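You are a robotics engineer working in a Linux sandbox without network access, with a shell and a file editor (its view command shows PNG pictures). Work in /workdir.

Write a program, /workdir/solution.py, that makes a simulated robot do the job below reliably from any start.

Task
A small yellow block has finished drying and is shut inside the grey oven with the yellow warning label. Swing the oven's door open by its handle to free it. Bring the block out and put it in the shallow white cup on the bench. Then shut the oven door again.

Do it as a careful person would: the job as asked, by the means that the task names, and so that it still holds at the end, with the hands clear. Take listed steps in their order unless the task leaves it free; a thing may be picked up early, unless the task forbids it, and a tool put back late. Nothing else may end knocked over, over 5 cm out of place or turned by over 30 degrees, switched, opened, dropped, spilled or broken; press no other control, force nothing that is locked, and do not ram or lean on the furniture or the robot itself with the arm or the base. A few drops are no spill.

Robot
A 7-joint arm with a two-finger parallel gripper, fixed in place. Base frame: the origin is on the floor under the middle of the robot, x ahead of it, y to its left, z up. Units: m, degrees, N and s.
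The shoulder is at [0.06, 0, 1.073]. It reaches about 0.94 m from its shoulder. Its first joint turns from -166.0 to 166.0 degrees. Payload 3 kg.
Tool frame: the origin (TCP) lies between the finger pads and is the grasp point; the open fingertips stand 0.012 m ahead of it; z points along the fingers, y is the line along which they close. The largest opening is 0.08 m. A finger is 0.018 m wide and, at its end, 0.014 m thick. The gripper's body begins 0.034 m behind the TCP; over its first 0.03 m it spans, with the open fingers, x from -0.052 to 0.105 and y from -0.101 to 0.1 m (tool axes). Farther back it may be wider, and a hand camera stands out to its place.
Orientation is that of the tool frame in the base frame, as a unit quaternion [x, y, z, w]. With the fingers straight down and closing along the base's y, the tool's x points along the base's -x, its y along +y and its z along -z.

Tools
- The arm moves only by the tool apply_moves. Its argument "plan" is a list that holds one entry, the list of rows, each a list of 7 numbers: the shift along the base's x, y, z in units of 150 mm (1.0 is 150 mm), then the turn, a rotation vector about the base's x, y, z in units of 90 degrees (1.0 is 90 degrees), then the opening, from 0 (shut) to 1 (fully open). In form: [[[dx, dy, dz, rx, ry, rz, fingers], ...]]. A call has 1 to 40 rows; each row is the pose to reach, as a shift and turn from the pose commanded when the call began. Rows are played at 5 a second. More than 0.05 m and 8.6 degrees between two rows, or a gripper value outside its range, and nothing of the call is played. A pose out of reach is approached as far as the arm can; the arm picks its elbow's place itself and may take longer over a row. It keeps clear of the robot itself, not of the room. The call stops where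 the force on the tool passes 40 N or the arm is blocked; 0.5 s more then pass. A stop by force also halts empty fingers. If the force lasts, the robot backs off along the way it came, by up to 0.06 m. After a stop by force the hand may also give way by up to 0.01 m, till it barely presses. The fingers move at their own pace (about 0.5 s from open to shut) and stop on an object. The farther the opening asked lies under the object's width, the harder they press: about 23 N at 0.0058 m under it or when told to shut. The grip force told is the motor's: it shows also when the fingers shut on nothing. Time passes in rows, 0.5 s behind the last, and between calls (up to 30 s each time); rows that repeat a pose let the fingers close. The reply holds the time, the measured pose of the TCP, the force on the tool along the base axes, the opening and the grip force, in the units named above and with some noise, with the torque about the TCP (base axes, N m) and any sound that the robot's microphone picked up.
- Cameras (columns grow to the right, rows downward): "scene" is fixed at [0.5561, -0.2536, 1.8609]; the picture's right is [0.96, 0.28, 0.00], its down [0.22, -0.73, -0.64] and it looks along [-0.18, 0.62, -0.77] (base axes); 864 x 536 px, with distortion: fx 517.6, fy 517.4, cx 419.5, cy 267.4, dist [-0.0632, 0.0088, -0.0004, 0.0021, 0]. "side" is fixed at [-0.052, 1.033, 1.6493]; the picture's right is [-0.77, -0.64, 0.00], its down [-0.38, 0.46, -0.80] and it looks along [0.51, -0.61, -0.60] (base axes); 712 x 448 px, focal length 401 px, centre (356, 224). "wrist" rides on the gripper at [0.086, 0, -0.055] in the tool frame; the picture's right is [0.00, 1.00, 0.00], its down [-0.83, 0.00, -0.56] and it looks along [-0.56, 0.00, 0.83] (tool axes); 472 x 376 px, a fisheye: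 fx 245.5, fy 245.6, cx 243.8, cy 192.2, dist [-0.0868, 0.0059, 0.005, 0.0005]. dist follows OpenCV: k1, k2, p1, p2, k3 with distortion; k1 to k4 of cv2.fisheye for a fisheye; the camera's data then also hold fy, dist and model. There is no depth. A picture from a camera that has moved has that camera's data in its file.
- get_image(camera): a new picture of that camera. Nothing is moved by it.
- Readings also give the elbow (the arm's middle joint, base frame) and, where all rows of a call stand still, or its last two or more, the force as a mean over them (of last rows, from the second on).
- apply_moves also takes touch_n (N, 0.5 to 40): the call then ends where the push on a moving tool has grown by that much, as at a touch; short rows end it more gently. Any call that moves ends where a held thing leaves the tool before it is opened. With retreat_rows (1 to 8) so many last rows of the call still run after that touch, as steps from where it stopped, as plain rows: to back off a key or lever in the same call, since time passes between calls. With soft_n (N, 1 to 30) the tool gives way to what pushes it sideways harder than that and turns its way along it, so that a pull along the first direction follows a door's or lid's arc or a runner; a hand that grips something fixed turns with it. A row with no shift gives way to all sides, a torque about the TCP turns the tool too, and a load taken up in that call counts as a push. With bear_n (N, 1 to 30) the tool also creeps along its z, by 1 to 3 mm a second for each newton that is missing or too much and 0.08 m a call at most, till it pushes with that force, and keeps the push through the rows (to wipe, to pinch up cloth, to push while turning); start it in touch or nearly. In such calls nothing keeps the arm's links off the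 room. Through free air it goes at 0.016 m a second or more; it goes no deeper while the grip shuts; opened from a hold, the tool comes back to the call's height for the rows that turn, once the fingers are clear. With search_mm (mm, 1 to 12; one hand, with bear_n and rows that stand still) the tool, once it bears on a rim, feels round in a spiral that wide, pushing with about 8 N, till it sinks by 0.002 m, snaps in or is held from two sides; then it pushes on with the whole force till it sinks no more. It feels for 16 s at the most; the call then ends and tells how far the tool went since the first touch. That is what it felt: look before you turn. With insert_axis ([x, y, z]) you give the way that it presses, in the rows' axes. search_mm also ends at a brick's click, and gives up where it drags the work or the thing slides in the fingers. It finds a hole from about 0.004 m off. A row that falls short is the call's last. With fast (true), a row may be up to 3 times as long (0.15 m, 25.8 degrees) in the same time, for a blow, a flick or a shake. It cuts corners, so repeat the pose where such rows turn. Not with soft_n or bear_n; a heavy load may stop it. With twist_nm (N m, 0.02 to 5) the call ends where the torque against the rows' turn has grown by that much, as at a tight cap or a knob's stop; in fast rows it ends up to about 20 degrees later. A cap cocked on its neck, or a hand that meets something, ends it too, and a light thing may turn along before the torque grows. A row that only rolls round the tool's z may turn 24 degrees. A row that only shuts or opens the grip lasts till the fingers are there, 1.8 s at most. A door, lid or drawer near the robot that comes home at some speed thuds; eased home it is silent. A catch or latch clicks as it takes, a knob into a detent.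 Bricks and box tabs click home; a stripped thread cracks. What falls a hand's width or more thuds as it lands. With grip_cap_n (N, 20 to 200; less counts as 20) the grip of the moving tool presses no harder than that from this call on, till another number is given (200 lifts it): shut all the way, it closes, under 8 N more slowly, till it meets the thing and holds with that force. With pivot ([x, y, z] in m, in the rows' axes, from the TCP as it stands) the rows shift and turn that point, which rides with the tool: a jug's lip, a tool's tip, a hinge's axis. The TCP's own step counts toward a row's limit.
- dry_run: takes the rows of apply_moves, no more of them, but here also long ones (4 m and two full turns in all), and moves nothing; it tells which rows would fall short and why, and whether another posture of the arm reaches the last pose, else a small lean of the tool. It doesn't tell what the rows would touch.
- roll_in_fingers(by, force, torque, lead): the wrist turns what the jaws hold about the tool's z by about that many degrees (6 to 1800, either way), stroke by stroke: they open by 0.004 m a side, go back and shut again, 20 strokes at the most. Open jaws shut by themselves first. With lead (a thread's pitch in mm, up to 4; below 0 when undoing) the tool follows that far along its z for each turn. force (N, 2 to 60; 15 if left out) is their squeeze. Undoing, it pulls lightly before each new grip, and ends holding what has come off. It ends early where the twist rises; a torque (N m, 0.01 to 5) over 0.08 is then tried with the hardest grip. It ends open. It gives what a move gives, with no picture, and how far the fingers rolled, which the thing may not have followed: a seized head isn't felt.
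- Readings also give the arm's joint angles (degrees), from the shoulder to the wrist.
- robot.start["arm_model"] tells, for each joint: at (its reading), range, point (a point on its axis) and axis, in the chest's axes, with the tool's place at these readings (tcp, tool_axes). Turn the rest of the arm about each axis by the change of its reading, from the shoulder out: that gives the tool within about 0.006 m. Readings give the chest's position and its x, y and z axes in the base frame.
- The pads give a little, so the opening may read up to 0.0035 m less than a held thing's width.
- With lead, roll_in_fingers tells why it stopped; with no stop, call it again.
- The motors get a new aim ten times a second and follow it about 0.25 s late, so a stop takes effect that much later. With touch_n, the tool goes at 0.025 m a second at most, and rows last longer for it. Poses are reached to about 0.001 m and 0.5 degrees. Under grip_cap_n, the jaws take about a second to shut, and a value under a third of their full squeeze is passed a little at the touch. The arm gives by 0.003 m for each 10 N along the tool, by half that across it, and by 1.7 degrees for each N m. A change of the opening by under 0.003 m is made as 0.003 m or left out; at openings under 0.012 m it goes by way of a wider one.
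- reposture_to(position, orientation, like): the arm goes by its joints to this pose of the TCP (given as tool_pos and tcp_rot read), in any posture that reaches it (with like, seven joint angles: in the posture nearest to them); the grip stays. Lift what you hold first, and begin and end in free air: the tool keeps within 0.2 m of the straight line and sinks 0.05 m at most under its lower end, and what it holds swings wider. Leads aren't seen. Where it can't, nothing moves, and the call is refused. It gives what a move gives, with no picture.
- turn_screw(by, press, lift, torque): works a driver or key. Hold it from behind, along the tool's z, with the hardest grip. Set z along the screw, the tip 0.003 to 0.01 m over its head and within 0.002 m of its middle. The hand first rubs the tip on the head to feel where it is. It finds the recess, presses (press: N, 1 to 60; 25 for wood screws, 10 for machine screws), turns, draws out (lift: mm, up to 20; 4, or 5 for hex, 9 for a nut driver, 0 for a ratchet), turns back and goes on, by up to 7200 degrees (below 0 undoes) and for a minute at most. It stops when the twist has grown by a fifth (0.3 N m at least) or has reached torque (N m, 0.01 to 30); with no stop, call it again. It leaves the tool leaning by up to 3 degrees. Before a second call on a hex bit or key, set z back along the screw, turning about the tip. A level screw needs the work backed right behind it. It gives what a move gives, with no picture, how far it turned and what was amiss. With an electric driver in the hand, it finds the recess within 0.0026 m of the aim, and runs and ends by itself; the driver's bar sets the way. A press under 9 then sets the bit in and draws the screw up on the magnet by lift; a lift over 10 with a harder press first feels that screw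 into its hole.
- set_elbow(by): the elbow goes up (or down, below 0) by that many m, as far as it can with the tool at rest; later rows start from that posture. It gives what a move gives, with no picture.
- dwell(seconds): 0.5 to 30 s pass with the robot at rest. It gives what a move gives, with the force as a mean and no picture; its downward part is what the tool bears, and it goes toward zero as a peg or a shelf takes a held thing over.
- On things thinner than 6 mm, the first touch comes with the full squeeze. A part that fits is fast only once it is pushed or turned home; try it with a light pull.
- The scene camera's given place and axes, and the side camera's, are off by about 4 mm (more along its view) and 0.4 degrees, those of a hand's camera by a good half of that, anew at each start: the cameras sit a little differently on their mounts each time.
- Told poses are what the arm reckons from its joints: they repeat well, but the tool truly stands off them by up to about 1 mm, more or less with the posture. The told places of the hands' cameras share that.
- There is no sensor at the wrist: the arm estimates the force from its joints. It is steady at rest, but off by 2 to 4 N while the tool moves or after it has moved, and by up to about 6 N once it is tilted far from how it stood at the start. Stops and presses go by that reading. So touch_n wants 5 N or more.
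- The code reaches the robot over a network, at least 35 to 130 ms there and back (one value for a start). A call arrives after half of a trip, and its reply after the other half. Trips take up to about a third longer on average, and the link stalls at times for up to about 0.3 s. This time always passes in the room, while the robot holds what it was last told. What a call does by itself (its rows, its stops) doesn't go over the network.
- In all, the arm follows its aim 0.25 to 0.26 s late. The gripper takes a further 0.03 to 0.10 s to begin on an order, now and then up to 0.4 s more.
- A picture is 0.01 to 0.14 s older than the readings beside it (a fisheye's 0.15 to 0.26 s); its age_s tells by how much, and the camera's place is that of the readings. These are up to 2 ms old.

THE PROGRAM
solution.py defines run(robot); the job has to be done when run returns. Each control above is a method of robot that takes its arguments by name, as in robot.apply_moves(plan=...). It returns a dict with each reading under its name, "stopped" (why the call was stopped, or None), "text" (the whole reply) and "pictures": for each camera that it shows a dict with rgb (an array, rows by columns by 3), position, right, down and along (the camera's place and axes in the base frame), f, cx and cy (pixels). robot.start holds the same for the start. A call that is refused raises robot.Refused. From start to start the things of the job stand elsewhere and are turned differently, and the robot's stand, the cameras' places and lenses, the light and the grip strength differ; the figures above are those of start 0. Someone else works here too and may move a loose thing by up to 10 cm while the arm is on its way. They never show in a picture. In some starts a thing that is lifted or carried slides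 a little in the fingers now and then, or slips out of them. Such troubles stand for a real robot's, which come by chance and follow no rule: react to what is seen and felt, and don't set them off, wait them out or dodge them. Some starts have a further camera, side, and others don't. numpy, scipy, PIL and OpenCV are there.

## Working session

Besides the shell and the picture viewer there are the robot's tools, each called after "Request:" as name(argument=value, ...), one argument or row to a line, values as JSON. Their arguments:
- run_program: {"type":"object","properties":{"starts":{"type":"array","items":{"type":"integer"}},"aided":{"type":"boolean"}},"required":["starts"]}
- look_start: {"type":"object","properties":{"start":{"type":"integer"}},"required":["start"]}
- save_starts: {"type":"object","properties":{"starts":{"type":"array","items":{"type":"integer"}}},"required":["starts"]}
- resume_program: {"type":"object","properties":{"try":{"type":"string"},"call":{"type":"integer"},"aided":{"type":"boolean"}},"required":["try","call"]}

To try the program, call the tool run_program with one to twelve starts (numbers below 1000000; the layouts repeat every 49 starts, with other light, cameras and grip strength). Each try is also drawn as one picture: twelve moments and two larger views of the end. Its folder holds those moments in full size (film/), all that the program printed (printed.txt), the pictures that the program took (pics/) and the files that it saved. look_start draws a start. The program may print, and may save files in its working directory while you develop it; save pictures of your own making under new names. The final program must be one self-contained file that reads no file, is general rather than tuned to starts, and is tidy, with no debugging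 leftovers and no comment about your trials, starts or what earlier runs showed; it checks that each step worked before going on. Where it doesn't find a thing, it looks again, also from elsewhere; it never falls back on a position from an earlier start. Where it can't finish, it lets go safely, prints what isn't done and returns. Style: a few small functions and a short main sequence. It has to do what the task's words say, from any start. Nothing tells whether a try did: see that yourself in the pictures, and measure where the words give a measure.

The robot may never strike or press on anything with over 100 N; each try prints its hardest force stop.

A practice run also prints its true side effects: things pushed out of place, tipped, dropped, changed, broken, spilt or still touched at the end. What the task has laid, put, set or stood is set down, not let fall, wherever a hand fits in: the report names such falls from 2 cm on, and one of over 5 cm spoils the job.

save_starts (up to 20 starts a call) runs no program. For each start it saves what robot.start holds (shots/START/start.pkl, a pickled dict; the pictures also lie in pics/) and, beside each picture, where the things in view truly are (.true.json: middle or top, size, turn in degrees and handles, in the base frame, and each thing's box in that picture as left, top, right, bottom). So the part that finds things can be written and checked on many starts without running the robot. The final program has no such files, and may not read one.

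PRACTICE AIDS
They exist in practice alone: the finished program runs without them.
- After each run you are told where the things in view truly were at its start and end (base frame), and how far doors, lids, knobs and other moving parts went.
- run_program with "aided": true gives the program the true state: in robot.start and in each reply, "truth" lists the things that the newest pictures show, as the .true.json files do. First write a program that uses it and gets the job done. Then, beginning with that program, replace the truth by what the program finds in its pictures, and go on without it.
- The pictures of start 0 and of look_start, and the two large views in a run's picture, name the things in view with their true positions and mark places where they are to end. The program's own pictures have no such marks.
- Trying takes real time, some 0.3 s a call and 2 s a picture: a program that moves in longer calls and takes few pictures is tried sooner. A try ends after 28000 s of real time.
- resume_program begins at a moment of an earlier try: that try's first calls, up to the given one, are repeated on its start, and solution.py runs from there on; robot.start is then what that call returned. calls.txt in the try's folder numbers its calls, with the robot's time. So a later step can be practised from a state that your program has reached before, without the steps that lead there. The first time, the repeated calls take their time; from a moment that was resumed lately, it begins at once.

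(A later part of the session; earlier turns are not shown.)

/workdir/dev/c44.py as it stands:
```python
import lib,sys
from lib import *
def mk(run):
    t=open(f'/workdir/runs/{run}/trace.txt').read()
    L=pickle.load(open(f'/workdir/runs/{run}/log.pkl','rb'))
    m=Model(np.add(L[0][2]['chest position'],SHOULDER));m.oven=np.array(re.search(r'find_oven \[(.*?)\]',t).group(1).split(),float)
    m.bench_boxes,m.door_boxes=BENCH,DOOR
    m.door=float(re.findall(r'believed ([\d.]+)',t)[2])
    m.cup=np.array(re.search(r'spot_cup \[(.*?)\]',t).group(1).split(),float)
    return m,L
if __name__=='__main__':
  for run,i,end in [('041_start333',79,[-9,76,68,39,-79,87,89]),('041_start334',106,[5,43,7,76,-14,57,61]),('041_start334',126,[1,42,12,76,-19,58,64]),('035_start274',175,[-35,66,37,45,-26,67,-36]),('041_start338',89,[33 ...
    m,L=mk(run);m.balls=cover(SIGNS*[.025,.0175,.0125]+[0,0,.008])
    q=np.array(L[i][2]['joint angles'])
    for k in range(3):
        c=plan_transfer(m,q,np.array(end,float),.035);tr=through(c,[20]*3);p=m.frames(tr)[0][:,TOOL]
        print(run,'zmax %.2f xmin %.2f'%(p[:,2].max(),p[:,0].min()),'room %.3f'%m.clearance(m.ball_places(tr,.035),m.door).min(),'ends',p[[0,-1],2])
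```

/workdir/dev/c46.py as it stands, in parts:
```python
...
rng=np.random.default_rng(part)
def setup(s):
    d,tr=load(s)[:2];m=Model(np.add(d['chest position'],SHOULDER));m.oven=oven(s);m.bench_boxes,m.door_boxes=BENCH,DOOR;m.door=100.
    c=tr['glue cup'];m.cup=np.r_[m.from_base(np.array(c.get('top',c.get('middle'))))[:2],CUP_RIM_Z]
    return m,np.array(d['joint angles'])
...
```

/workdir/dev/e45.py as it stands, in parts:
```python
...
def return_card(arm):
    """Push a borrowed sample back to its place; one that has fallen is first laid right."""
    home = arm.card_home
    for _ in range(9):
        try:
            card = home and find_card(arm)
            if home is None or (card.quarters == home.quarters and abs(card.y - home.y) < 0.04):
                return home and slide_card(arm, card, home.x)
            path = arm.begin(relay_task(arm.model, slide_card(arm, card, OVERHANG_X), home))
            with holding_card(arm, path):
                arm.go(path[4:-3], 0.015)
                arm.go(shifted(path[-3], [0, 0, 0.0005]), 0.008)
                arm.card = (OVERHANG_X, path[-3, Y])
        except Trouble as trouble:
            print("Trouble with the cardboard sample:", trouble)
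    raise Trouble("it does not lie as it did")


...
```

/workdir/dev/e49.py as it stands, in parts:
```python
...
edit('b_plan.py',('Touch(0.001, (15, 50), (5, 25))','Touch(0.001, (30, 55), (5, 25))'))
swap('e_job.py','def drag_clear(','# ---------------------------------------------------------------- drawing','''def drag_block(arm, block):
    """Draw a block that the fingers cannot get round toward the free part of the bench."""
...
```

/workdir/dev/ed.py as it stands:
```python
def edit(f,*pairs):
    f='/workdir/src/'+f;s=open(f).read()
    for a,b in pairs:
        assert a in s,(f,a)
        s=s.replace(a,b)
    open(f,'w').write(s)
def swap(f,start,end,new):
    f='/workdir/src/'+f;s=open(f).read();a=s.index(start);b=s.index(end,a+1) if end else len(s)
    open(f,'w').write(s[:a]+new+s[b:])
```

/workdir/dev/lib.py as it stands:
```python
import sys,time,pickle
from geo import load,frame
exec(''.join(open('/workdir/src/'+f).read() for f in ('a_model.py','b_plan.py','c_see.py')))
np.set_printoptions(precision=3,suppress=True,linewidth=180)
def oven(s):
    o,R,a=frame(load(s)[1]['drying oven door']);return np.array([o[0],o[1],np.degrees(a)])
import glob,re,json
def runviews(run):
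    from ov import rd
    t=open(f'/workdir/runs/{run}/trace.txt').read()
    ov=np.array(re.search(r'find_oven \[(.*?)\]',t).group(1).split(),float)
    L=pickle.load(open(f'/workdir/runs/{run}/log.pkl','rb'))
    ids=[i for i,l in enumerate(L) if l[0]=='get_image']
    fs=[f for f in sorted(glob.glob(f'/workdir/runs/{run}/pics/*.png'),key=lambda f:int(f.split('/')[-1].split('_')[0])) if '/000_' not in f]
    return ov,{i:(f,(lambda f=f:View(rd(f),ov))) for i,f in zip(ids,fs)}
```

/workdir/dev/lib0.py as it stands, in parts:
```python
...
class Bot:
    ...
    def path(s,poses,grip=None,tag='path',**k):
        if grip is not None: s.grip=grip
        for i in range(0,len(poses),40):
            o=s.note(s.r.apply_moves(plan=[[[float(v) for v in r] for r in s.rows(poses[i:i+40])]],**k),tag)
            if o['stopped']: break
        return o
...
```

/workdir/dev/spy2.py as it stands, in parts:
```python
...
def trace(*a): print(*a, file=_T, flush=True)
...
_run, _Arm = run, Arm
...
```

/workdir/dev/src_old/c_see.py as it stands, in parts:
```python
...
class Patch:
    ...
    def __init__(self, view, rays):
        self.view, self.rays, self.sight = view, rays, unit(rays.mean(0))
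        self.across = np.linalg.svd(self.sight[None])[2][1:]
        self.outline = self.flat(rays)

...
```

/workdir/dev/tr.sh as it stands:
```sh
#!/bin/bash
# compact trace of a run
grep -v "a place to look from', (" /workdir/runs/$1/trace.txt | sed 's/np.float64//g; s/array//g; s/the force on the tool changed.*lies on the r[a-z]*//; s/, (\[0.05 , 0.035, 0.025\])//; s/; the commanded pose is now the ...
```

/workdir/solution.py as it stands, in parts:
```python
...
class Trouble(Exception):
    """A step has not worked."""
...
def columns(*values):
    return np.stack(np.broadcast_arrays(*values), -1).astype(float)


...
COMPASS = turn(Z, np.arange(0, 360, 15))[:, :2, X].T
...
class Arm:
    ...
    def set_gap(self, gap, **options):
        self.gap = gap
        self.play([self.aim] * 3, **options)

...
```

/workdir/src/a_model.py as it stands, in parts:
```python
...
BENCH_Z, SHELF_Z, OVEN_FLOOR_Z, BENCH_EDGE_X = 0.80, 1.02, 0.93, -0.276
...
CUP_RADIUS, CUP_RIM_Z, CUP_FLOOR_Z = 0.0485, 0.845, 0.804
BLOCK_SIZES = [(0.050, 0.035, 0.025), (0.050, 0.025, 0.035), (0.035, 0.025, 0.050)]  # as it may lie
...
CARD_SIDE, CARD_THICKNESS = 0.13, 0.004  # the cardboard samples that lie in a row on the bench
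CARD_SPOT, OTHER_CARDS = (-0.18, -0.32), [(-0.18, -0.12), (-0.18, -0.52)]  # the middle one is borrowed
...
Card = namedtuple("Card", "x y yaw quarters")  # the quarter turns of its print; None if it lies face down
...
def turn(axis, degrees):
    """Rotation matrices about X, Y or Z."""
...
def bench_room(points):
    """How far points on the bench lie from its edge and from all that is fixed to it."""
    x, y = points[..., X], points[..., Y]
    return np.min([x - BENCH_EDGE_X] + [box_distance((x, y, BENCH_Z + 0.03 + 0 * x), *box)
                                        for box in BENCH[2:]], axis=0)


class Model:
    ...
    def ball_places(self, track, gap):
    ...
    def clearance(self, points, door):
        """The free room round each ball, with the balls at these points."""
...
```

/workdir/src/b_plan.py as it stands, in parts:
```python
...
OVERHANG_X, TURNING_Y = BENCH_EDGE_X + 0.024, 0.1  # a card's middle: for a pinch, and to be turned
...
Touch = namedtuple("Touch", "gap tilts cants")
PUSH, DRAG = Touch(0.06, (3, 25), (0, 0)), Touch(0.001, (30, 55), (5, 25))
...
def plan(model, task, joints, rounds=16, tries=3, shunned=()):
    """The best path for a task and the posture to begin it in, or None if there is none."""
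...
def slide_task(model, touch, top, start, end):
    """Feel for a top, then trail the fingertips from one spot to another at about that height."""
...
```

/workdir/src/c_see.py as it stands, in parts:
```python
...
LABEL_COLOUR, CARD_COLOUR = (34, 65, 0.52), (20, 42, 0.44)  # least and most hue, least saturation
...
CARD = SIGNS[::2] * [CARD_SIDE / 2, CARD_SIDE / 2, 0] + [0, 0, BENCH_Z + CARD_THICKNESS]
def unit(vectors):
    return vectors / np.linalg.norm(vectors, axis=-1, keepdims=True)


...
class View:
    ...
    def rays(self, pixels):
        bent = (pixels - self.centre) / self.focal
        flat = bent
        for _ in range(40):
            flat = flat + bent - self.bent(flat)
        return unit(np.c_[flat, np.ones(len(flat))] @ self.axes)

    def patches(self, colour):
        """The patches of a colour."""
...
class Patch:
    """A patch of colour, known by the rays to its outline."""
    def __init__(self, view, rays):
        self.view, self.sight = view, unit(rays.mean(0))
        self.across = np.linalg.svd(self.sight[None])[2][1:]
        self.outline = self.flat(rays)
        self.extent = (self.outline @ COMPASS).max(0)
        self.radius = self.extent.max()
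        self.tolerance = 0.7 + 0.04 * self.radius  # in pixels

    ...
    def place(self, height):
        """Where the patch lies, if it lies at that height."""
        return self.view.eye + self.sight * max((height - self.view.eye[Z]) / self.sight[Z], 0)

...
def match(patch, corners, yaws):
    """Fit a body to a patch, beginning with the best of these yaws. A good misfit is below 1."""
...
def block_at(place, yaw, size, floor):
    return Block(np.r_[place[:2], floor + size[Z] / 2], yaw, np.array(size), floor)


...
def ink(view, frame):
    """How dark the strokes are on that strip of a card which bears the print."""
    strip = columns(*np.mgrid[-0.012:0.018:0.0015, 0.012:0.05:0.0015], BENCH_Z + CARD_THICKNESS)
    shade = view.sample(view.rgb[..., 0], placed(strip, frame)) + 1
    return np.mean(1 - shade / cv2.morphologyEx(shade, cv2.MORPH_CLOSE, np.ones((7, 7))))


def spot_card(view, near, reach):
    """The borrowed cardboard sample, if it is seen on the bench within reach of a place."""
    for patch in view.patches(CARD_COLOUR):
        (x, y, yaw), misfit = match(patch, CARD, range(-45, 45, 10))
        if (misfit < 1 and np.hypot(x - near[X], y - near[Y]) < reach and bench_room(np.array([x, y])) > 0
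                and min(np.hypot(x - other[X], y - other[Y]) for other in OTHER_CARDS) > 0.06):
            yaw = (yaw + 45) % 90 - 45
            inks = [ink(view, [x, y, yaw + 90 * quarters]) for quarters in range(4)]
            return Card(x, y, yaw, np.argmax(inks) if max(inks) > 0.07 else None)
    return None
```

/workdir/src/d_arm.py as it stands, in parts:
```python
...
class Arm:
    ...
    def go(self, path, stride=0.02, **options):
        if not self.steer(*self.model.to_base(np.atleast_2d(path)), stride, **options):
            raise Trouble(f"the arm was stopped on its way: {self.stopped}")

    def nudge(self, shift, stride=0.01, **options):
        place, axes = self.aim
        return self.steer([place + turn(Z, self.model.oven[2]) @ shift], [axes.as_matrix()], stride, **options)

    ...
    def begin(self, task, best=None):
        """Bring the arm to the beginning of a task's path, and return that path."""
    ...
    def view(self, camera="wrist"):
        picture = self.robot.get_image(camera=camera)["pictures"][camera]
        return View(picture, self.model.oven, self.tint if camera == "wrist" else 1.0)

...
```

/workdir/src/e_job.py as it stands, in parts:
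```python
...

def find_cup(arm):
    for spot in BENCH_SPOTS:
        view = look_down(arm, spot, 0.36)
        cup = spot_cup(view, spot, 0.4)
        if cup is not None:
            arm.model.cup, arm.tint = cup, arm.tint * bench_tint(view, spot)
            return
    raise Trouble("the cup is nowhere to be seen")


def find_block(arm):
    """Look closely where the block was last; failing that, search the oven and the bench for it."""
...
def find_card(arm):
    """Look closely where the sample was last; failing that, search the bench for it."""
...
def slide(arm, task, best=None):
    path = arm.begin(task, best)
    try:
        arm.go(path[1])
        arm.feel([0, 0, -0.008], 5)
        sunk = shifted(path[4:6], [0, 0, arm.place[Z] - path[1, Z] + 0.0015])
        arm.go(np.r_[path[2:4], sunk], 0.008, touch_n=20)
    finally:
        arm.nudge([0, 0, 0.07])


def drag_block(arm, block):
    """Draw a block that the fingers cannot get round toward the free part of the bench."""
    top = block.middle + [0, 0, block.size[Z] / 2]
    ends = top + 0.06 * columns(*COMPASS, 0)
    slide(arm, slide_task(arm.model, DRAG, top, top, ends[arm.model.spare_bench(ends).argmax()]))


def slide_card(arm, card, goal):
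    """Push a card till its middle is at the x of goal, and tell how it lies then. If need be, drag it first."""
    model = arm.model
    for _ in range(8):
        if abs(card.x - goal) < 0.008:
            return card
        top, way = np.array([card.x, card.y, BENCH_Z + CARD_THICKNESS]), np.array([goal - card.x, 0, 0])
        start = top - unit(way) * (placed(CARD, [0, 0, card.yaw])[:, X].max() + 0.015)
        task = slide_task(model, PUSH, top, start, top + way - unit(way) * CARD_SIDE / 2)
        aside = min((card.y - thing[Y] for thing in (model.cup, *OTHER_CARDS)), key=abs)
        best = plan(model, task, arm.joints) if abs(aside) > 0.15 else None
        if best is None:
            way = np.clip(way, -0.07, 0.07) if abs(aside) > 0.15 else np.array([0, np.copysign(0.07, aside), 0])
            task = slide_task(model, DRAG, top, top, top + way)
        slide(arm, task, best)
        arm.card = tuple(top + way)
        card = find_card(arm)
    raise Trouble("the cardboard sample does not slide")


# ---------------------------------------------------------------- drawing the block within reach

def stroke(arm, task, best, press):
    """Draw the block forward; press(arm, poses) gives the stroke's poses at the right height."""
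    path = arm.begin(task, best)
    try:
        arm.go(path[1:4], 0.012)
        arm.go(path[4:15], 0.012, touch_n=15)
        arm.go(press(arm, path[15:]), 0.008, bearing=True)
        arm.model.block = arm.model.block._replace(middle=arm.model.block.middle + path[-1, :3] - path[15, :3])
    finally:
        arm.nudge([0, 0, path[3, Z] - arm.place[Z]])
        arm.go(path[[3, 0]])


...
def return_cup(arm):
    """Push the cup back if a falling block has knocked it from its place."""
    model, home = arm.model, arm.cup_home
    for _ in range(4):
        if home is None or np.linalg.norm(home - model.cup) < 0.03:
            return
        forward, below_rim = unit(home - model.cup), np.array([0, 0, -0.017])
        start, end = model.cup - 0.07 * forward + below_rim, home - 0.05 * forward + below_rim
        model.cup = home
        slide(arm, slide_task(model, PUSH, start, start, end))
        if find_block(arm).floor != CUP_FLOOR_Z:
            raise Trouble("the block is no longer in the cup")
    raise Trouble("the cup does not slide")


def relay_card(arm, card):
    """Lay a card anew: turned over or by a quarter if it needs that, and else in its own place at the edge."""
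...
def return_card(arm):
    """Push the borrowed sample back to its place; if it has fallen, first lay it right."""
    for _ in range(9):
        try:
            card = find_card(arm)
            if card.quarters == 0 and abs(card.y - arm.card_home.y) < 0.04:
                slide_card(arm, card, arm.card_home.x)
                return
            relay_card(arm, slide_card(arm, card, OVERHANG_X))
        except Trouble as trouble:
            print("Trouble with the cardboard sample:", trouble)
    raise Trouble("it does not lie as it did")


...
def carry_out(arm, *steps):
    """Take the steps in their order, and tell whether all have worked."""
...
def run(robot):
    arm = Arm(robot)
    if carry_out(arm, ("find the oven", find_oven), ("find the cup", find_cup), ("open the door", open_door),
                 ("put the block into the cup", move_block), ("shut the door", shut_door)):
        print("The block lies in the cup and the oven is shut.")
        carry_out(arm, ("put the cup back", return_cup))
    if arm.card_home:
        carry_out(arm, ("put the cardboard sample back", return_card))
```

View /workdir/dev/o.png

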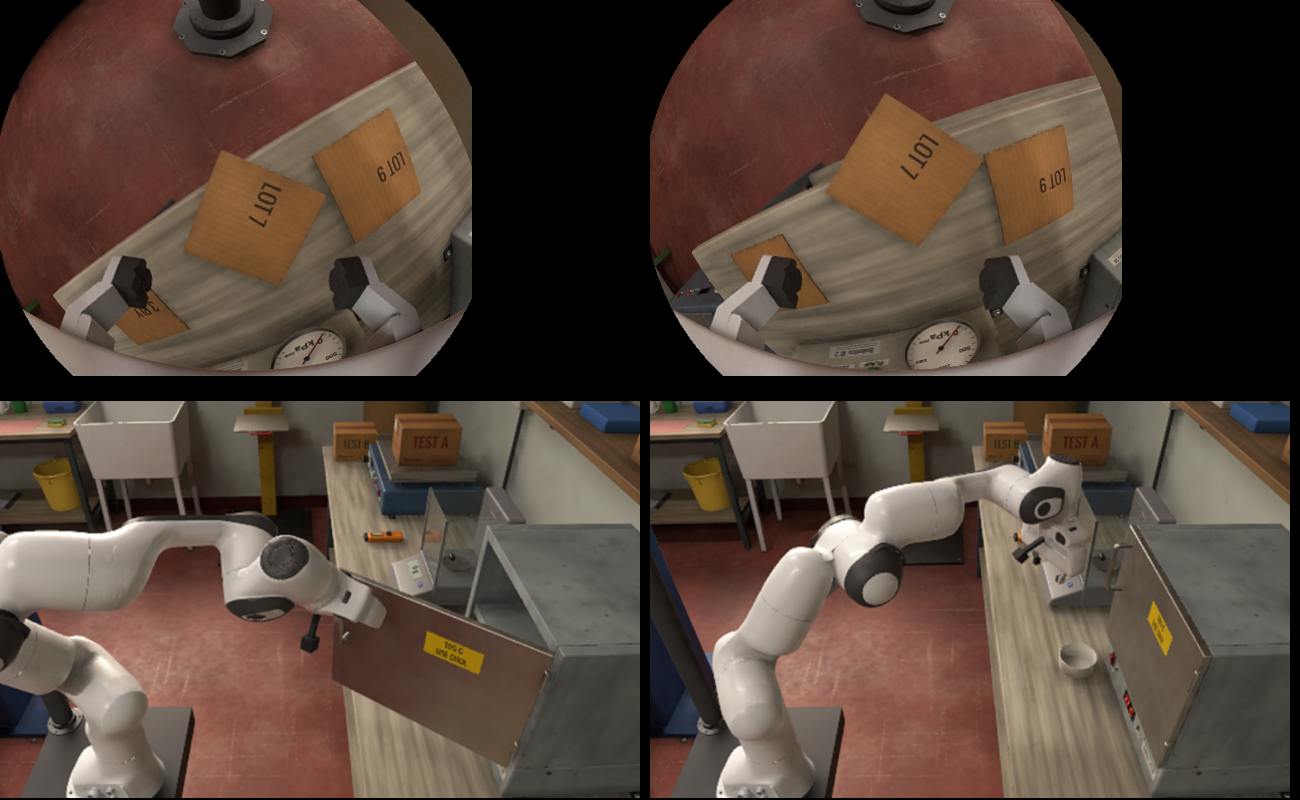

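```bash
cd /workdir/dev && cat > c52.py <<'E'
from c44 import *
m,L=mk('047_start25')
for i,door in [(24,65.6),(25,78.8),(26,90)]:
    q=np.array(L[i][2]['joint angles']);pts=m.ball_places(q[None],.012);free=m.clearance(pts,np.array([door]))[0]
    o=np.argsort(free)[:60]
    print(i,q,L[i][2]['moment'],L[i][2].get('elbow'),[(int(m.balls.link[j]),round(float(free[j]),3)) for j in o if m.balls.side[j]==0][:5])
    print('  lowest x of links',[(l,pts[0,0][m.balls.link==l].min().round(3)) for l in range(6)])
print(L[26][1]['plan'][0])
print(L[26][2]['text'])
E
python c52.py; grep -l "Trouble with the door" ../runs/*/printed.txt | while read f; do echo $f; grep "Trouble with the door" $f | cut -c1-150; done; ./tr.sh 047_start103 200 | grep -v "None 0\.[01]s" | tail -22
```

```text
24 [ 43.1 -42.6 -45.  140.2   8.6  53.5 -68.1] [-0.21, 0.28, -0.04] [-0.0248, -0.159, 1.345] [(7, 0.011), (7, 0.015), (7, 0.018), (7, 0.018), (7, 0.02)]
  lowest x of links [(0, np.float32(-0.805)), (1, np.float32(-0.889)), (2, np.float32(-0.918)), (3, np.float32(-0.89)), (4, np.float32(-0.718)), (5, np.float32(-0.504))]
25 [ 44.  -44.5 -55.3 131.9   4.6  69.8 -82. ] [-0.09, 0.01, 0.2] [-0.028, -0.1791, 1.3309] [(7, 0.011), (7, 0.015), (7, 0.017), (7, 0.018), (7, 0.019)]
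  lowest x of links [(0, np.float32(-0.805)), (1, np.float32(-0.891)), (2, np.float32(-0.919)), (3, np.float32(-0.894)), (4, np.float32(-0.726)), (5, np.float32(-0.5))]
26 [ 50.  -42.7 -66.2 120.6   1.9  81.9 -93. ] [0.17, -0.08, -0.09] [-0.004, -0.1941, 1.3281] [(7, 0.008), (7, 0.012), (7, 0.014), (7, 0.016), (7, 0.016)]
  lowest x of links [(0, np.float32(-0.805)), (1, np.float32(-0.879)), (2, np.float32(-0.9)), (3, np.float32(-0.876)), (4, np.float32(-0.71)), (5, np.float32(-0.483))]
[[-0.0031313290030332563, -0.07328416246389025, 0.0, 0.00024405347938101605, -4.852475635868926e-05, 0.01425035149079307, 0.0], [-0.006262658006066513, -0.1465683249277806, 0.0, 0.00048810695876207123, -9.704951271745545e-05, 0.028500702981586374, 0.0], [-0.009393987009099769, -0.21985248739167093, 0.0, 0.0007321604381429956, -0.00014557426907617571, 0.042751054472379486, 0.0], [-0.012525316012133025, -0.2931366498555612, 0.0, 0.0009762139175239982, -0.00019409902543484757, 0.05700140596317268, 0.0], [-0.007634269420823866, -0.3662669283050461, 0.0, 0.0013850393952234603, -0.0002459448444688386, 0.07092539711794034, 0.0], [-0.002743222829514706, -0.4393972067545308, 0.0, 0.001793920501145788, -0.00029779210596044724, 0.08484938663436584, 0.0], [0.002147823761794454, -0.5125274852040157, 0.0, 0.0022028572650931305, -0.00034964081068214085, 0.0987733745114377, 0.0], [0.007038870353103614, -0.5856577636535006, 0.0, 0.0026118497222228443, -0.00040149095954520144, 0.11269736074798734, 0.0]]
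time: 49.0
tool_pos: [0.4827, -0.1429, 1.1776]
tcp_rot: [-0.631, 0.695, 0.23, 0.256]
ft_force: [-1.1, 1.7, -1.5]
moment: [0.17, -0.08, -0.09]
gripper_width: 0.0119
grasp_force: 42.8
joint angles: [50.0, -42.7, -66.2, 120.6, 1.9, 81.9, -93.0]
elbow: [-0.004, -0.1941, 1.3281]
joints allow a turn about the tool's z of: [230.0, -150.0]
chest position: [-0.0001, 0.0001, 1.0729]
chest axes: [[1.0, 0.0, 0.0], [0.0, 1.0, 0.0], [0.0, 0.0, 1.0]]
stops so far: 1, the hardest at 40 N
stopped in row 8: the force on the tool passed its limit at 40 N (the readings are from after the stop); the commanded pose is now the measured one
../runs/047_start25/printed.txt
Trouble with the door: the arm was stopped on its way: stopped in row 8: the force on the tool passed its limit at 40 N (the readings are from after t
426 plan ('draw the block forward', ((7.3), [-8.192, 71.178, -19.427, 0.004, 0.142, 0.134, 0.851, 0.087, 0.02], [-95, -42, 107, 130, 16, -25, -172])) 3.3s
455 rake TROUBLE the cardboard sample is nowhere to be seen
461 spot_block (([0.257, 0.143, 1.032]), 143) 0.1s
461 plan ('draw the block forward', None) 2.6s
461 plan ('draw the block forward', None) 3.0s
461 plan ('draw the block forward', ((11.0), [-8.459, 75.185, 12.873, 0.004, 0.24, 0.236, 0.823, 0.072, 0.019], [-95, -50, 105, 128, 13, -27, -122])) 2.9s
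461 plan ('draw the block forward', ((6.7), [-5.852, 71.693, -18.166, 0.004, 0.183, 0.127, 1.0, 0.083, 0.018], [-14, 9, 30, 119, -129, 29, -68])) 3.3s
492 rake TROUBLE the cardboard sample is nowhere to be seen
499 spot_block (([0.255, 0.143, 1.032]), 142) 0.1s
499 plan ('draw the block forward', ((15.1), [-11.126, 82.0, 12.465, 0.004, 0.362, 0.3, 0.831, 0.074, 0.016], [87, 70, -85, 127, 0, -27, -91])) 2.6s
499 plan ('draw the block forward', ((10.6), [-7.807, 76.981, 6.57, 0.004, 0.282, 0.252, 0.888, 0.075, 0.018], [-25, 13, 45, 120, -133, 39, -32])) 3.4s
499 plan ('draw the block forward', ((6.0), [-8.312, 70.546, -22.648, 0.004, 0.103, 0.087, 0.939, 0.085, 0.02], [-96, -40, 110, 129, 22, -24, -183])) 3.3s
530 rake TROUBLE the cardboard sample is nowhere to be seen
584 spot_card Card(x=(-0.2539221413522032), y=(-0.27946116994695946), yaw=(34.44584025400853), quarters=np.int64(0)) 0.1s
588 spot_card Card(x=(-0.25393799190971006), y=(-0.2773112140094179), yaw=(34.64219779431521), quarters=np.int64(0)) 0.1s
588 plan ('take the card', None) 1.7s
588 relay_card TROUBLE there is no clear way to lay the card down
748 spot_card Card(x=(-0.2538860718085721), y=(-0.27941753337306213), yaw=(34.377691194609554), quarters=np.int64(0)) 0.1s
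752 spot_card Card(x=(-0.2527170393320498), y=(-0.2766823099189721), yaw=(34.66857710782293), quarters=np.int64(0)) 0.0s
752 plan ('take the card', None) 1.6s
752 relay_card TROUBLE there is no clear way to lay the card down
cpu 441 calls 780
```

```bash
cd /workdir/dev && cat > e50.py <<'E'
from ed import *
edit('c_see.py',
 ('self.view, self.sight = view, unit(rays.mean(0))','self.view, self.rays, self.sight = view, rays, unit(rays.mean(0))'))
swap('c_see.py','def spot_card(',None,'''def spot_card(view, near, reach):
    """The borrowed cardboard sample, if it is seen within reach of a place. It may touch the other ones."""
    for patch in view.patches(CARD_COLOUR):
        outline = view.eye[:2] + patch.rays[:, :2] * (BENCH_Z - view.eye[Z]) / patch.rays[:, Z:]
        own = np.abs(outline[:, None] - OTHER_CARDS).max(2).min(1) > CARD_SIDE / 2 + 0.015
        if own.mean() < 0.2:
            continue
        (x, y, yaw), misfit = match(Patch(view, patch.rays[own]), CARD, range(-45, 45, 10))
        if misfit < 1 and np.hypot(x - near[X], y - near[Y]) < reach and bench_room(np.array([x, y])) > 0:
            yaw = (yaw + 45) % 90 - 45
            inks = [ink(view, [x, y, yaw + 90 * quarters]) for quarters in range(4)]
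            return Card(x, y, yaw, np.argmax(inks) if max(inks) > 0.07 else None)
    return None


''')
edit('e_job.py',
 ('''    path = arm.begin(task, best)
    try:
        arm.go(path[1:4], 0.012)
        arm.go(path[4:15], 0.012, touch_n=15)
''','''    path = arm.begin(task, best)
    try:
        arm.go(path[1:15], 0.012, touch_n=15)
'''),
 ('''        arm.nudge([0, 0, path[3, Z] - arm.place[Z]])
        arm.go(path[[3, 0]])
''','''        if arm.place[X] > path[2, X]:
            arm.nudge([0, 0, path[3, Z] - arm.place[Z]])
            arm.go(path[3])
        arm.go(path[0])
'''),
 ('''            card = find_card(arm)
            if card.quarters == 0 and abs(card.y - arm.card_home.y) < 0.04:
                slide_card(arm, card, arm.card_home.x)
                return
            relay_card(arm, slide_card(arm, card, OVERHANG_X))
''','''            card = find_card(arm)
            if card.quarters != 0 or abs(card.yaw - home.yaw) > 20 or abs(card.y - home.y) > 0.035:
                relay_card(arm, slide_card(arm, card, OVERHANG_X))
            elif abs(card.x - home.x) > 0.015:
                slide_card(arm, card, home.x)
            else:
                return
'''),
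 ('''    for _ in range(9):
        try:
            card =''','''    home = arm.card_home
    for _ in range(12):
        try:
            card ='''))
E
python e50.py; cat > c53.py <<'E'
from lib import *
n=bad=0;mis=[]
for run in sorted(glob.glob('/workdir/runs/03[5-6]_*')+glob.glob('/workdir/runs/04[1267]_*')):
    run=run.split('/')[-1]
    t=open(f'/workdir/runs/{run}/trace.txt').read()
    hits=re.findall(r'(\d+) spot_card (.*) [\d.]+s',t)
    if not hits: continue
    ov,V=runviews(run)
    for i,old in hits[:24]:
        v=V[int(i)][1]()
        nums=[float(x) for x in re.findall(r'-?\d+\.\d*(?:e-?\d+)?',old.replace('float64',''))]
        c=spot_card(v,nums[:2] or (-.2,-.3),.15 if nums else .5);n+=1
        if nums and (c is None or np.abs(np.array(c[:2])-nums[:2]).max()>.002): print(run,i,'CHANGED',nums,c)
        if not nums and c: print(run,i,'new',np.round(c[:3],3),c[3])
print(n)
E
python c53.py
```

```text
036_start99 209 new [ -0.097   0.159 -31.1  ] None
042_start344 113 new [-0.238 -0.118 41.033] None
042_start344 117 new [-0.238 -0.117 40.758] None
042_start344 121 new [-0.238 -0.119 40.919] None
042_start344 134 new [-0.238 -0.118 41.167] None
042_start344 138 new [-0.237 -0.117 40.724] None
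042_start344 142 new [-0.241 -0.119 40.895] None
042_start344 154 new [-0.239 -0.119 40.967] None
042_start344 158 new [-0.237 -0.117 40.806] None
042_start344 162 new [-0.239 -0.119 41.152] None
042_start344 179 new [-0.238 -0.117 40.839] None
042_start344 183 new [-0.24  -0.119 40.973] None
042_start344 225 new [-0.239 -0.117 40.984] None
042_start344 229 new [-0.239 -0.119 41.011] None
042_start344 241 new [-0.238 -0.119 41.203] None
046_start19 52 new [ -0.085   0.123 -18.531] None
046_start41 52 new [-0.157  0.125 18.175] 0
047_start103 132 new [-0.254 -0.274 34.854] 0
047_start103 156 new [-0.253 -0.279 34.541] 0
047_start103 169 new [-0.254 -0.277 34.835] 0
047_start103 191 new [-0.253 -0.279 34.592] 0
047_start103 205 new [-0.253 -0.277 34.697] 0
047_start103 226 new [-0.253 -0.279 34.543] 0
047_start103 240 new [-0.253 -0.276 34.879] 0
222
```

```bash
cd /workdir/dev && python - <<'E'
from ed import *
edit('e_job.py',('if arm.place[X] > path[2, X]:','if arm.place[X] > path[3, X] - 0.005:'))
E
cat > x_cup.py <<'E'


_fetch = fetch_block
def fetch_block(arm, block, attempts):
    if block.floor == BENCH_Z and not hasattr(arm, 'dragged'):
        arm.dragged = True
        return drag_block(arm, block)
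    return _fetch(arm, block, attempts)


def experiment(robot):
    _run(robot); arm = ARM; model = arm.model
    first = model.cup.copy()
    ends = first + 0.06 * columns(*COMPASS, 0); ends = ends[bench_room(ends) > 0.07]
    arm.cup_home = ends[int(abs(first[0]) * 1e5) % len(ends)]
    print('from', first, 'to', arm.cup_home); carry_out(arm, ('cup away', return_cup)); print('now', model.cup)
    arm.cup_home = first
    carry_out(arm, ('cup back', return_cup)); print('now', model.cup)
E
cd .. && cat src/*.py dev/spy2.py dev/x_cup.py > solution.py
```

```text
(no output)
```

Request:
run_program(
  starts=[0,3,7,14],
)

```text
start 0: the program ran to its end; ended at 257 s after 143 calls; force stops 0; side effects: none; picture: runs/048_start0/film.png
truly, at the start (base frame, m): drying oven door middle [0.613, 0.545, 1.073], turned to 0.0 degrees (shut 0.0, open 110.0); glue cup top [0.385, 0.721, 0.804], turned -179.0 degrees
truly, at the end (base frame, m): drying oven door middle [0.613, 0.545, 1.073], turned to -0.0 degrees (shut 0.0, open 110.0); glue block middle [0.383, 0.72, 0.816], turned -6.0 degrees; glue cup top [0.386, 0.72, 0.804], turned -179.0 degrees; small made-up carton front flap middle [0.745, 0.731, 1.554], turned to 100.0 degrees (shut 0.0, open 150.0); small made-up carton middle [0.798, 0.783, 1.47], turned -45.0 degrees; drying oven power switch middle [0.511, 0.652, 0.864], turned to -12.0 degrees (shut -12.0, open 12.0)
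truly, parts that move: drying oven door turns from 0 (shut) to 110 (open) degrees: 0 at the start, 0 to 102.2 on the way, -0 at the end; small made-up carton front flap turns from 0 (shut) to 150 (open) degrees: 100 at the start, 100 to 100 on the way, 100 at the end; drying oven power switch turns from -12 (shut) to 12 (open) degrees: -12 at the start, -12 to -12 on the way, -12 at the end; small made-up carton right flap turns from 0 (shut) to 150 (open) degrees: 100 at the start, 100 to 100 on the way, 100 at the end; sample balance side door slides from 0 (shut) to 108 (open) mm: 0 at the start, 0 to 0 on the way, 0 at the end; sample balance tare button slides from 0 (shut) to 2 (open) mm: -0 at the start, -0 to -0 on the way, -0 at the end; small made-up carton left flap turns from 0 (shut) to 150 (open) degrees: 100 at the start, 100 to 100 on the way, 100 at the end
Trouble with the block: the arm was stopped on its way: stopped in row 4: the held thing left the tool; the commanded pose is now the measured one
The block has slipped from the fingers.
The block lies in the cup and the oven is shut.
from [-0.03   0.498  0.845] to [-0.046  0.556  0.845]
Not done: cup away (there is no clear way to slide a thing along the bench).
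now [-0.046  0.556  0.845]
Not done: cup back (there is no clear way to slide a thing along the bench).
now [-0.03   0.498  0.845]

start 3: the program ran to its end; ended at 311 s after 161 calls; force stops 0; side effects: glue cup was pushed out of place; picture: runs/048_start3/film.png
truly, at the start (base frame, m): drying oven door middle [0.769, 0.152, 1.073], turned to 0.0 degrees (shut 0.0, open 110.0); glue cup top [0.679, 0.479, 0.804], turned -66.0 degrees
truly, at the end (base frame, m): drying oven door middle [0.769, 0.152, 1.073], turned to -0.0 degrees (shut 0.0, open 110.0); glue block middle [0.68, 0.428, 0.816], turned 37.0 degrees; glue cup top [0.68, 0.424, 0.804], turned -65.0 degrees; glue cup middle [0.68, 0.424, 0.823], turned -65.0 degrees; sample balance tare button middle [0.729, 0.63, 0.861], slid to -0.0 (shut 0.0, open 0.002); sample balance side door middle [0.848, 0.589, 0.992], slid to 0.0 (shut 0.0, open 0.108); drying oven power switch middle [0.773, 0.3, 0.864], turned to -12.0 degrees (shut -12.0, open 12.0); balance pan middle [0.85, 0.69, 0.893], turned -90.0 degrees
truly, parts that move: drying oven door turns from 0 (shut) to 110 (open) degrees: 0 at the start, 0 to 105 on the way, -0 at the end; small made-up carton front flap turns from 0 (shut) to 150 (open) degrees: 100 at the start, 100 to 100 on the way, 100 at the end; drying oven power switch turns from -12 (shut) to 12 (open) degrees: -12 at the start, -12 to -12 on the way, -12 at the end; small made-up carton right flap turns from 0 (shut) to 150 (open) degrees: 100 at the start, 100 to 100 on the way, 100 at the end; sample balance side door slides from 0 (shut) to 108 (open) mm: 0 at the start, 0 to 0 on the way, 0 at the end; sample balance tare button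 slides from 0 (shut) to 2 (open) mm: -0 at the start, -0 to -0 on the way, -0 at the end; sample clamp lever turns from 0 (shut) to 80 (open) degrees: 0 at the start, 0 to 0 on the way, 0 at the end
The block lies in the cup and the oven is shut.
from [-0.079  0.536  0.845] to [-0.079  0.476  0.845]
now [-0.073  0.48   0.845]
Not done: cup back (there is no clear way to slide a thing along the bench).
now [-0.079  0.536  0.845]

start 7: the program ran to its end; ended at 317 s after 170 calls; force stops 0; side effects: none; picture: runs/048_start7/film.png
truly, at the start (base frame, m): drying oven door middle [0.683, 0.404, 1.073], turned to 0.0 degrees (shut 0.0, open 110.0); glue cup top [0.37, 0.421, 0.804], turned -44.0 degrees
truly, at the end (base frame, m): drying oven door middle [0.683, 0.404, 1.073], turned to 0.0 degrees (shut 0.0, open 110.0); glue block middle [0.372, 0.425, 0.816], turned 44.0 degrees; glue cup top [0.376, 0.425, 0.804], turned -42.0 degrees; glue cup middle [0.376, 0.425, 0.823], turned -42.0 degrees; drying oven power switch middle [0.582, 0.511, 0.864], turned to -12.0 degrees (shut -12.0, open 12.0); sample balance tare button middle [0.318, 0.714, 0.861], slid to -0.0 (shut 0.0, open 0.002); sample balance side door middle [0.431, 0.769, 0.992], slid to 0.0 (shut 0.0, open 0.108); balance pan middle [0.36, 0.841, 0.893], turned -45.0 degrees
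truly, parts that move: drying oven door turns from 0 (shut) to 110 (open) degrees: 0 at the start, 0 to 92.6 on the way, 0 at the end; drying oven power switch turns from -12 (shut) to 12 (open) degrees: -12 at the start, -12 to -12 on the way, -12 at the end; sample balance side door slides from 0 (shut) to 108 (open) mm: 0 at the start, 0 to 0 on the way, 0 at the end; sample balance tare button slides from 0 (shut) to 2 (open) mm: -0 at the start, -0 to -0 on the way, -0 at the end; small made-up carton left flap turns from 0 (shut) to 150 (open) degrees: 100 at the start, 100 to 100 on the way, 100 at the end
The block lies in the cup and the oven is shut.
from [-0.208  0.444  0.845] to [-0.156  0.414  0.845]
now [-0.166  0.421  0.845]
now [-0.199  0.441  0.845]

start 14: the program ran to its end; ended at 250 s after 137 calls; force stops 0; side effects: none; picture: runs/048_start14/film.png
truly, at the start (base frame, m): drying oven door middle [0.613, 0.262, 1.073], turned to 0.0 degrees (shut 0.0, open 110.0); glue cup top [0.013, 0.559, 0.804], turned -60.0 degrees
truly, at the end (base frame, m): drying oven door middle [0.613, 0.262, 1.073], turned to -0.0 degrees (shut 0.0, open 110.0); glue block middle [0.013, 0.561, 0.816], turned -103.0 degrees; glue cup top [0.013, 0.559, 0.804], turned -60.0 degrees; small made-up carton front flap middle [0.745, 0.448, 1.554], turned to 100.0 degrees (shut 0.0, open 150.0); small made-up carton middle [0.798, 0.501, 1.47], turned -45.0 degrees; drying oven power switch middle [0.511, 0.37, 0.864], turned to -12.0 degrees (shut -12.0, open 12.0)
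truly, parts that move: drying oven door turns from 0 (shut) to 110 (open) degrees: 0 at the start, 0 to 91.5 on the way, -0 at the end; small made-up carton front flap turns from 0 (shut) to 150 (open) degrees: 100 at the start, 100 to 100 on the way, 100 at the end; drying oven power switch turns from -12 (shut) to 12 (open) degrees: -12 at the start, -12 to -12 on the way, -12 at the end; small made-up carton left flap turns from 0 (shut) to 150 (open) degrees: 100 at the start, 100 to 100 on the way, 100 at the end; small made-up carton right flap turns from 0 (shut) to 150 (open) degrees: 100 at the start, 100 to 100 on the way, 100 at the end; sample balance side door slides from 0 (shut) to 108 (open) mm: 0 at the start, 0 to 0 on the way, 0 at the end; sample balance tare button slides from 0 (shut) to 2 (open) mm: -0 at the start, -0 to -0 on the way, -0 at the end; meter switch turns from -12 (shut) to 12 (open) degrees: -12 at the start, -12 to -12 on the way, -12 at the end
The block lies in the cup and the oven is shut.
from [-0.212  0.845  0.845] to [-0.196  0.903  0.845]
Not done: cup away (there is no clear way to slide a thing along the bench).
now [-0.196  0.903  0.845]
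Not done: cup back (there is no clear way to slide a thing along the bench).
now [-0.212  0.845  0.845]
```

```bash
cd /workdir/dev && for s in 0 3 7 14; do echo == $s; ./tr.sh 048_start$s 150 | grep -E "spot_block|slide|STOP.*20" | head -12; done; cat > c54.py <<'E'
from lib import *
from c46 import setup
part=int(sys.argv[1]);rng=np.random.default_rng(part);res=[]
for s in list(range(49))[part::4]:
    try: m,q=setup(s)
    except KeyError: continue
    m.door=0.;home=m.cup.copy();m.block=block_at(home,0,BLOCK_SIZES[0],CUP_FLOOR_Z)
    for k in range(4):
        a=rng.uniform(0,360);f=turn(Z,a)[:,0];cup=home-.06*f
        if bench_room(cup)<.025 or (bench_room(cup)<.05 and cup[0]>-.2): continue
        b=np.array([0,0,-.017]);st,en=cup-.07*f+b,home-.05*f+b
        r=[plan(m,slide_task(m,t,st,st,en),q,12,1) for t in (PUSH,Touch(.06,(-45,25),(0,0)),Touch(.05,(-45,25),(-30,30)))]
        res.append([x is not None for x in r]);print(s,home[:2],round(a),[x and x.numbers[:2].round().tolist() for x in r],flush=True)
print(np.mean(res,0),len(res))
E
python c54.py 0 > o1.txt & python c54.py 1 > o2.txt; wait; tail -n 22 o1.txt; tail -1 o2.txt
```

```text
== 0
38 spot_block (([0.082, 0.306, 1.032]), 77) 0.0s
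44 spot_block (([0.073, 0.308, 1.032]), 77) 0.0s
66 spot_block (([-0.105,  0.29 ,  0.812]), 73) 0.0s
66 plan ('slide a thing along the bench', ((1.2), [30.0, 5.0, 1.49], [80, 31, -35, 110, 66, 45, 83])) 1.0s
74 slide ('Fmax 8', 0.0) 2.5s
79 spot_block (([-0.134,  0.239,  0.812]), 72) 0.0s
94 spot_block (([-0.134,  0.236,  0.812]), 75) 0.1s
116 spot_block (([-0.03 ,  0.498,  0.817]), 0) 0.0s
143 plan ('slide a thing along the bench', None) 2.3s
143 slide TROUBLE there is no clear way to slide a thing along the bench
143 return_cup TROUBLE there is no clear way to slide a thing along the bench
143 plan ('slide a thing along the bench', None) 2.5s
== 3
40 spot_block (([0.179, 0.286, 1.032]), 24) 0.0s
44 spot_block (([0.179, 0.285, 1.032]), 24) 0.0s
58 spot_block (([0.062, 0.25 , 1.032]), 25) 0.0s
83 spot_block (([-0.098,  0.28 ,  0.812]), 4) 0.1s
83 plan ('slide a thing along the bench', ((1.3), [30.0, 25.0, -0.369], [79, 47, -68, 116, 90, 56, -73])) 1.0s
91 slide ('Fmax 10', 0.0) 2.3s
96 spot_block (([-0.13 ,  0.222,  0.812]), 4) 0.1s
119 spot_block (([-0.079,  0.536,  0.817]), 0) 0.0s
145 plan ('slide a thing along the bench', ((2.8), [21.586, 0.0, 1.49], [63, 70, -54, 52, 73, 70, 105])) 0.8s
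156 slide ('Fmax 4', 0.0599) 2.3s
161 spot_block (([-0.073,  0.48 ,  0.817]), 0) 0.0s
161 plan ('slide a thing along the bench', None) 2.9s
== 7
38 spot_block (([0.132, 0.192, 1.032]), 166) 0.0s
44 spot_block (([0.132, 0.188, 1.032]), 170) 0.0s
60 spot_block (([0.064, 0.187, 1.032]), 170) 0.0s
82 spot_block (([-0.1  ,  0.11 ,  0.812]), 138) 0.0s
82 plan ('slide a thing along the bench', ((1.3), [30.0, 5.0, -0.019], [72, 40, -48, 114, 16, 18, 43])) 1.0s
90 slide ('Fmax 6', 0.0) 2.5s
95 spot_block (([-0.13 ,  0.16 ,  0.812]), 139) 0.0s
118 spot_block (([-0.208,  0.444,  0.817]), 0) 0.0s
144 plan ('slide a thing along the bench', ((0.4), [3.0, 0.0, 1.364], [41, 2, 18, 142, 2, 38, 44])) 1.0s
152 slide ('Fmax 3', 0.0599) 2.5s
157 spot_block (([-0.166,  0.421,  0.817]), 0) 0.0s
157 plan ('slide a thing along the bench', ((0.5), [9.442, 0.0, -0.465], [40, 22, 8, 117, -14, 34, 42])) 1.0s
== 14
38 spot_block (([0.093, 0.307, 1.032]), 123) 0.0s
45 spot_block (([0.091, 0.307, 1.032]), 123) 0.0s
69 spot_block (([-0.101,  0.1  ,  0.812]), 21) 0.0s
69 plan ('slide a thing along the bench', ((1.5), [30.0, 25.0, 0.245], [96, 71, -81, 130, 92, 42, 3])) 1.0s
77 slide ('Fmax 7', 0.0) 2.5s
82 spot_block (([-0.129,  0.149,  0.812]), 21) 0.1s
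112 spot_block (([-0.212,  0.845,  0.817]), 0) 0.0s
137 plan ('slide a thing along the bench', None) 2.9s
137 slide TROUBLE there is no clear way to slide a thing along the bench
137 return_cup TROUBLE there is no clear way to slide a thing along the bench
137 plan ('slide a thing along the bench', None) 2.8s
137 slide TROUBLE there is no clear way to slide a thing along the benchTraceback (most recent call last):
  File "/workdir/dev/c54.py", line 2, in <module>
    from c46 import setup
  File "/workdir/dev/c46.py", line 3, in <module>
    part,parts=int(sys.argv[1]),int(sys.argv[2])
                                    ~~~~~~~~^^^
IndexError: list index out of range
Traceback (most recent call last):
  File "/workdir/dev/c54.py", line 2, in <module>
    from c46 import setup
  File "/workdir/dev/c46.py", line 3, in <module>
    part,parts=int(sys.argv[1]),int(sys.argv[2])
                                    ~~~~~~~~^^^
IndexError: list index out of range
```

```bash
cd /workdir/dev && python c54.py 0 1 > o1.txt & cd /workdir/dev; python c54.py 1 1 > o2.txt; wait; tail -n 22 o1.txt; tail -1 o2.txt
```

```text
28 [-0.163  0.451] 248 [None, None, None]
28 [-0.163  0.451] 140 [None, None, None]
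32 [-0.097  0.515] 49 [[3.0, 0.0], [0.0, 0.0], None]
32 [-0.097  0.515] 260 [None, None, None]
32 [-0.097  0.515] 189 [None, None, None]
32 [-0.097  0.515] 112 [None, None, None]
36 [-0.114  0.411] 175 [None, None, None]
36 [-0.114  0.411] 320 [[3.0, 0.0], [0.0, 0.0], None]
36 [-0.114  0.411] 336 [[3.0, 0.0], [0.0, 0.0], None]
36 [-0.114  0.411] 129 [None, None, None]
40 [0.048 0.528] 206 [None, None, None]
40 [0.048 0.528] 116 [None, None, None]
40 [0.048 0.528] 214 [None, None, None]
40 [0.048 0.528] 122 [None, None, None]
44 [-0.216  0.48 ] 141 [[4.0, 0.0], [4.0, 0.0], None]
44 [-0.216  0.48 ] 82 [[3.0, 0.0], [0.0, 0.0], None]
44 [-0.216  0.48 ] 224 [[14.0, 0.0], [14.0, 0.0], None]
48 [-0.181  0.627] 30 [[3.0, 0.0], [0.0, 0.0], None]
48 [-0.181  0.627] 300 [None, None, None]
48 [-0.181  0.627] 283 [None, None, None]
48 [-0.181  0.627] 86 [[3.0, 0.0], [0.0, 0.0], None]
[0.5 0.5 0. ] 50
[0.568 0.568 0.   ] 37
```

```bash
cd /workdir/dev && python - <<'E'
from ed import *
edit('e_job.py',
('''    model, home = arm.model, arm.cup_home
    for _ in range(4):
        if home is None or np.linalg.norm(home - model.cup) < 0.03:''','''    model, home = arm.model, arm.cup_home
    for _ in range(4):
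        if np.linalg.norm(home - model.cup) < 0.03:'''),
('''        if find_block(arm).floor != CUP_FLOOR_Z:
            raise Trouble("the block is no longer in the cup")
''','''        find_cup(arm)
'''),
('''        carry_out(arm, ("put the cup back", return_cup))
    if arm.card_home:
        carry_out(arm, ("put the cardboard sample back", return_card))
''','''    if arm.card_home is not None:
        carry_out(arm, ("put the cardboard sample back", return_card))
    if arm.cup_home is not None:
        carry_out(arm, ("put the cup back", return_cup))
'''))
E
cat > x_drop2.py <<'E'


_stroke = stroke
def stroke(arm, task, best, press):
    if press is press_with_card and not hasattr(arm, 'lost'):
        arm.lost = True
        arm.begin(task, best)
        arm.set_gap(0.03); arm.set_gap(0)
        raise Trouble('forced drop')
    return _stroke(arm, task, best, press)

_spot_oven, _calls = spot_oven, []
def spot_oven(views):
    _calls.append(1)
    r = None if len(_calls) == 1 else _spot_oven(views[:0] + [v for v in views if v.fisheye])
    trace('spot_oven', r)
    return r
E
cd .. && cat src/*.py dev/spy2.py dev/x_drop2.py > solution.py
```

```text
(no output)
```

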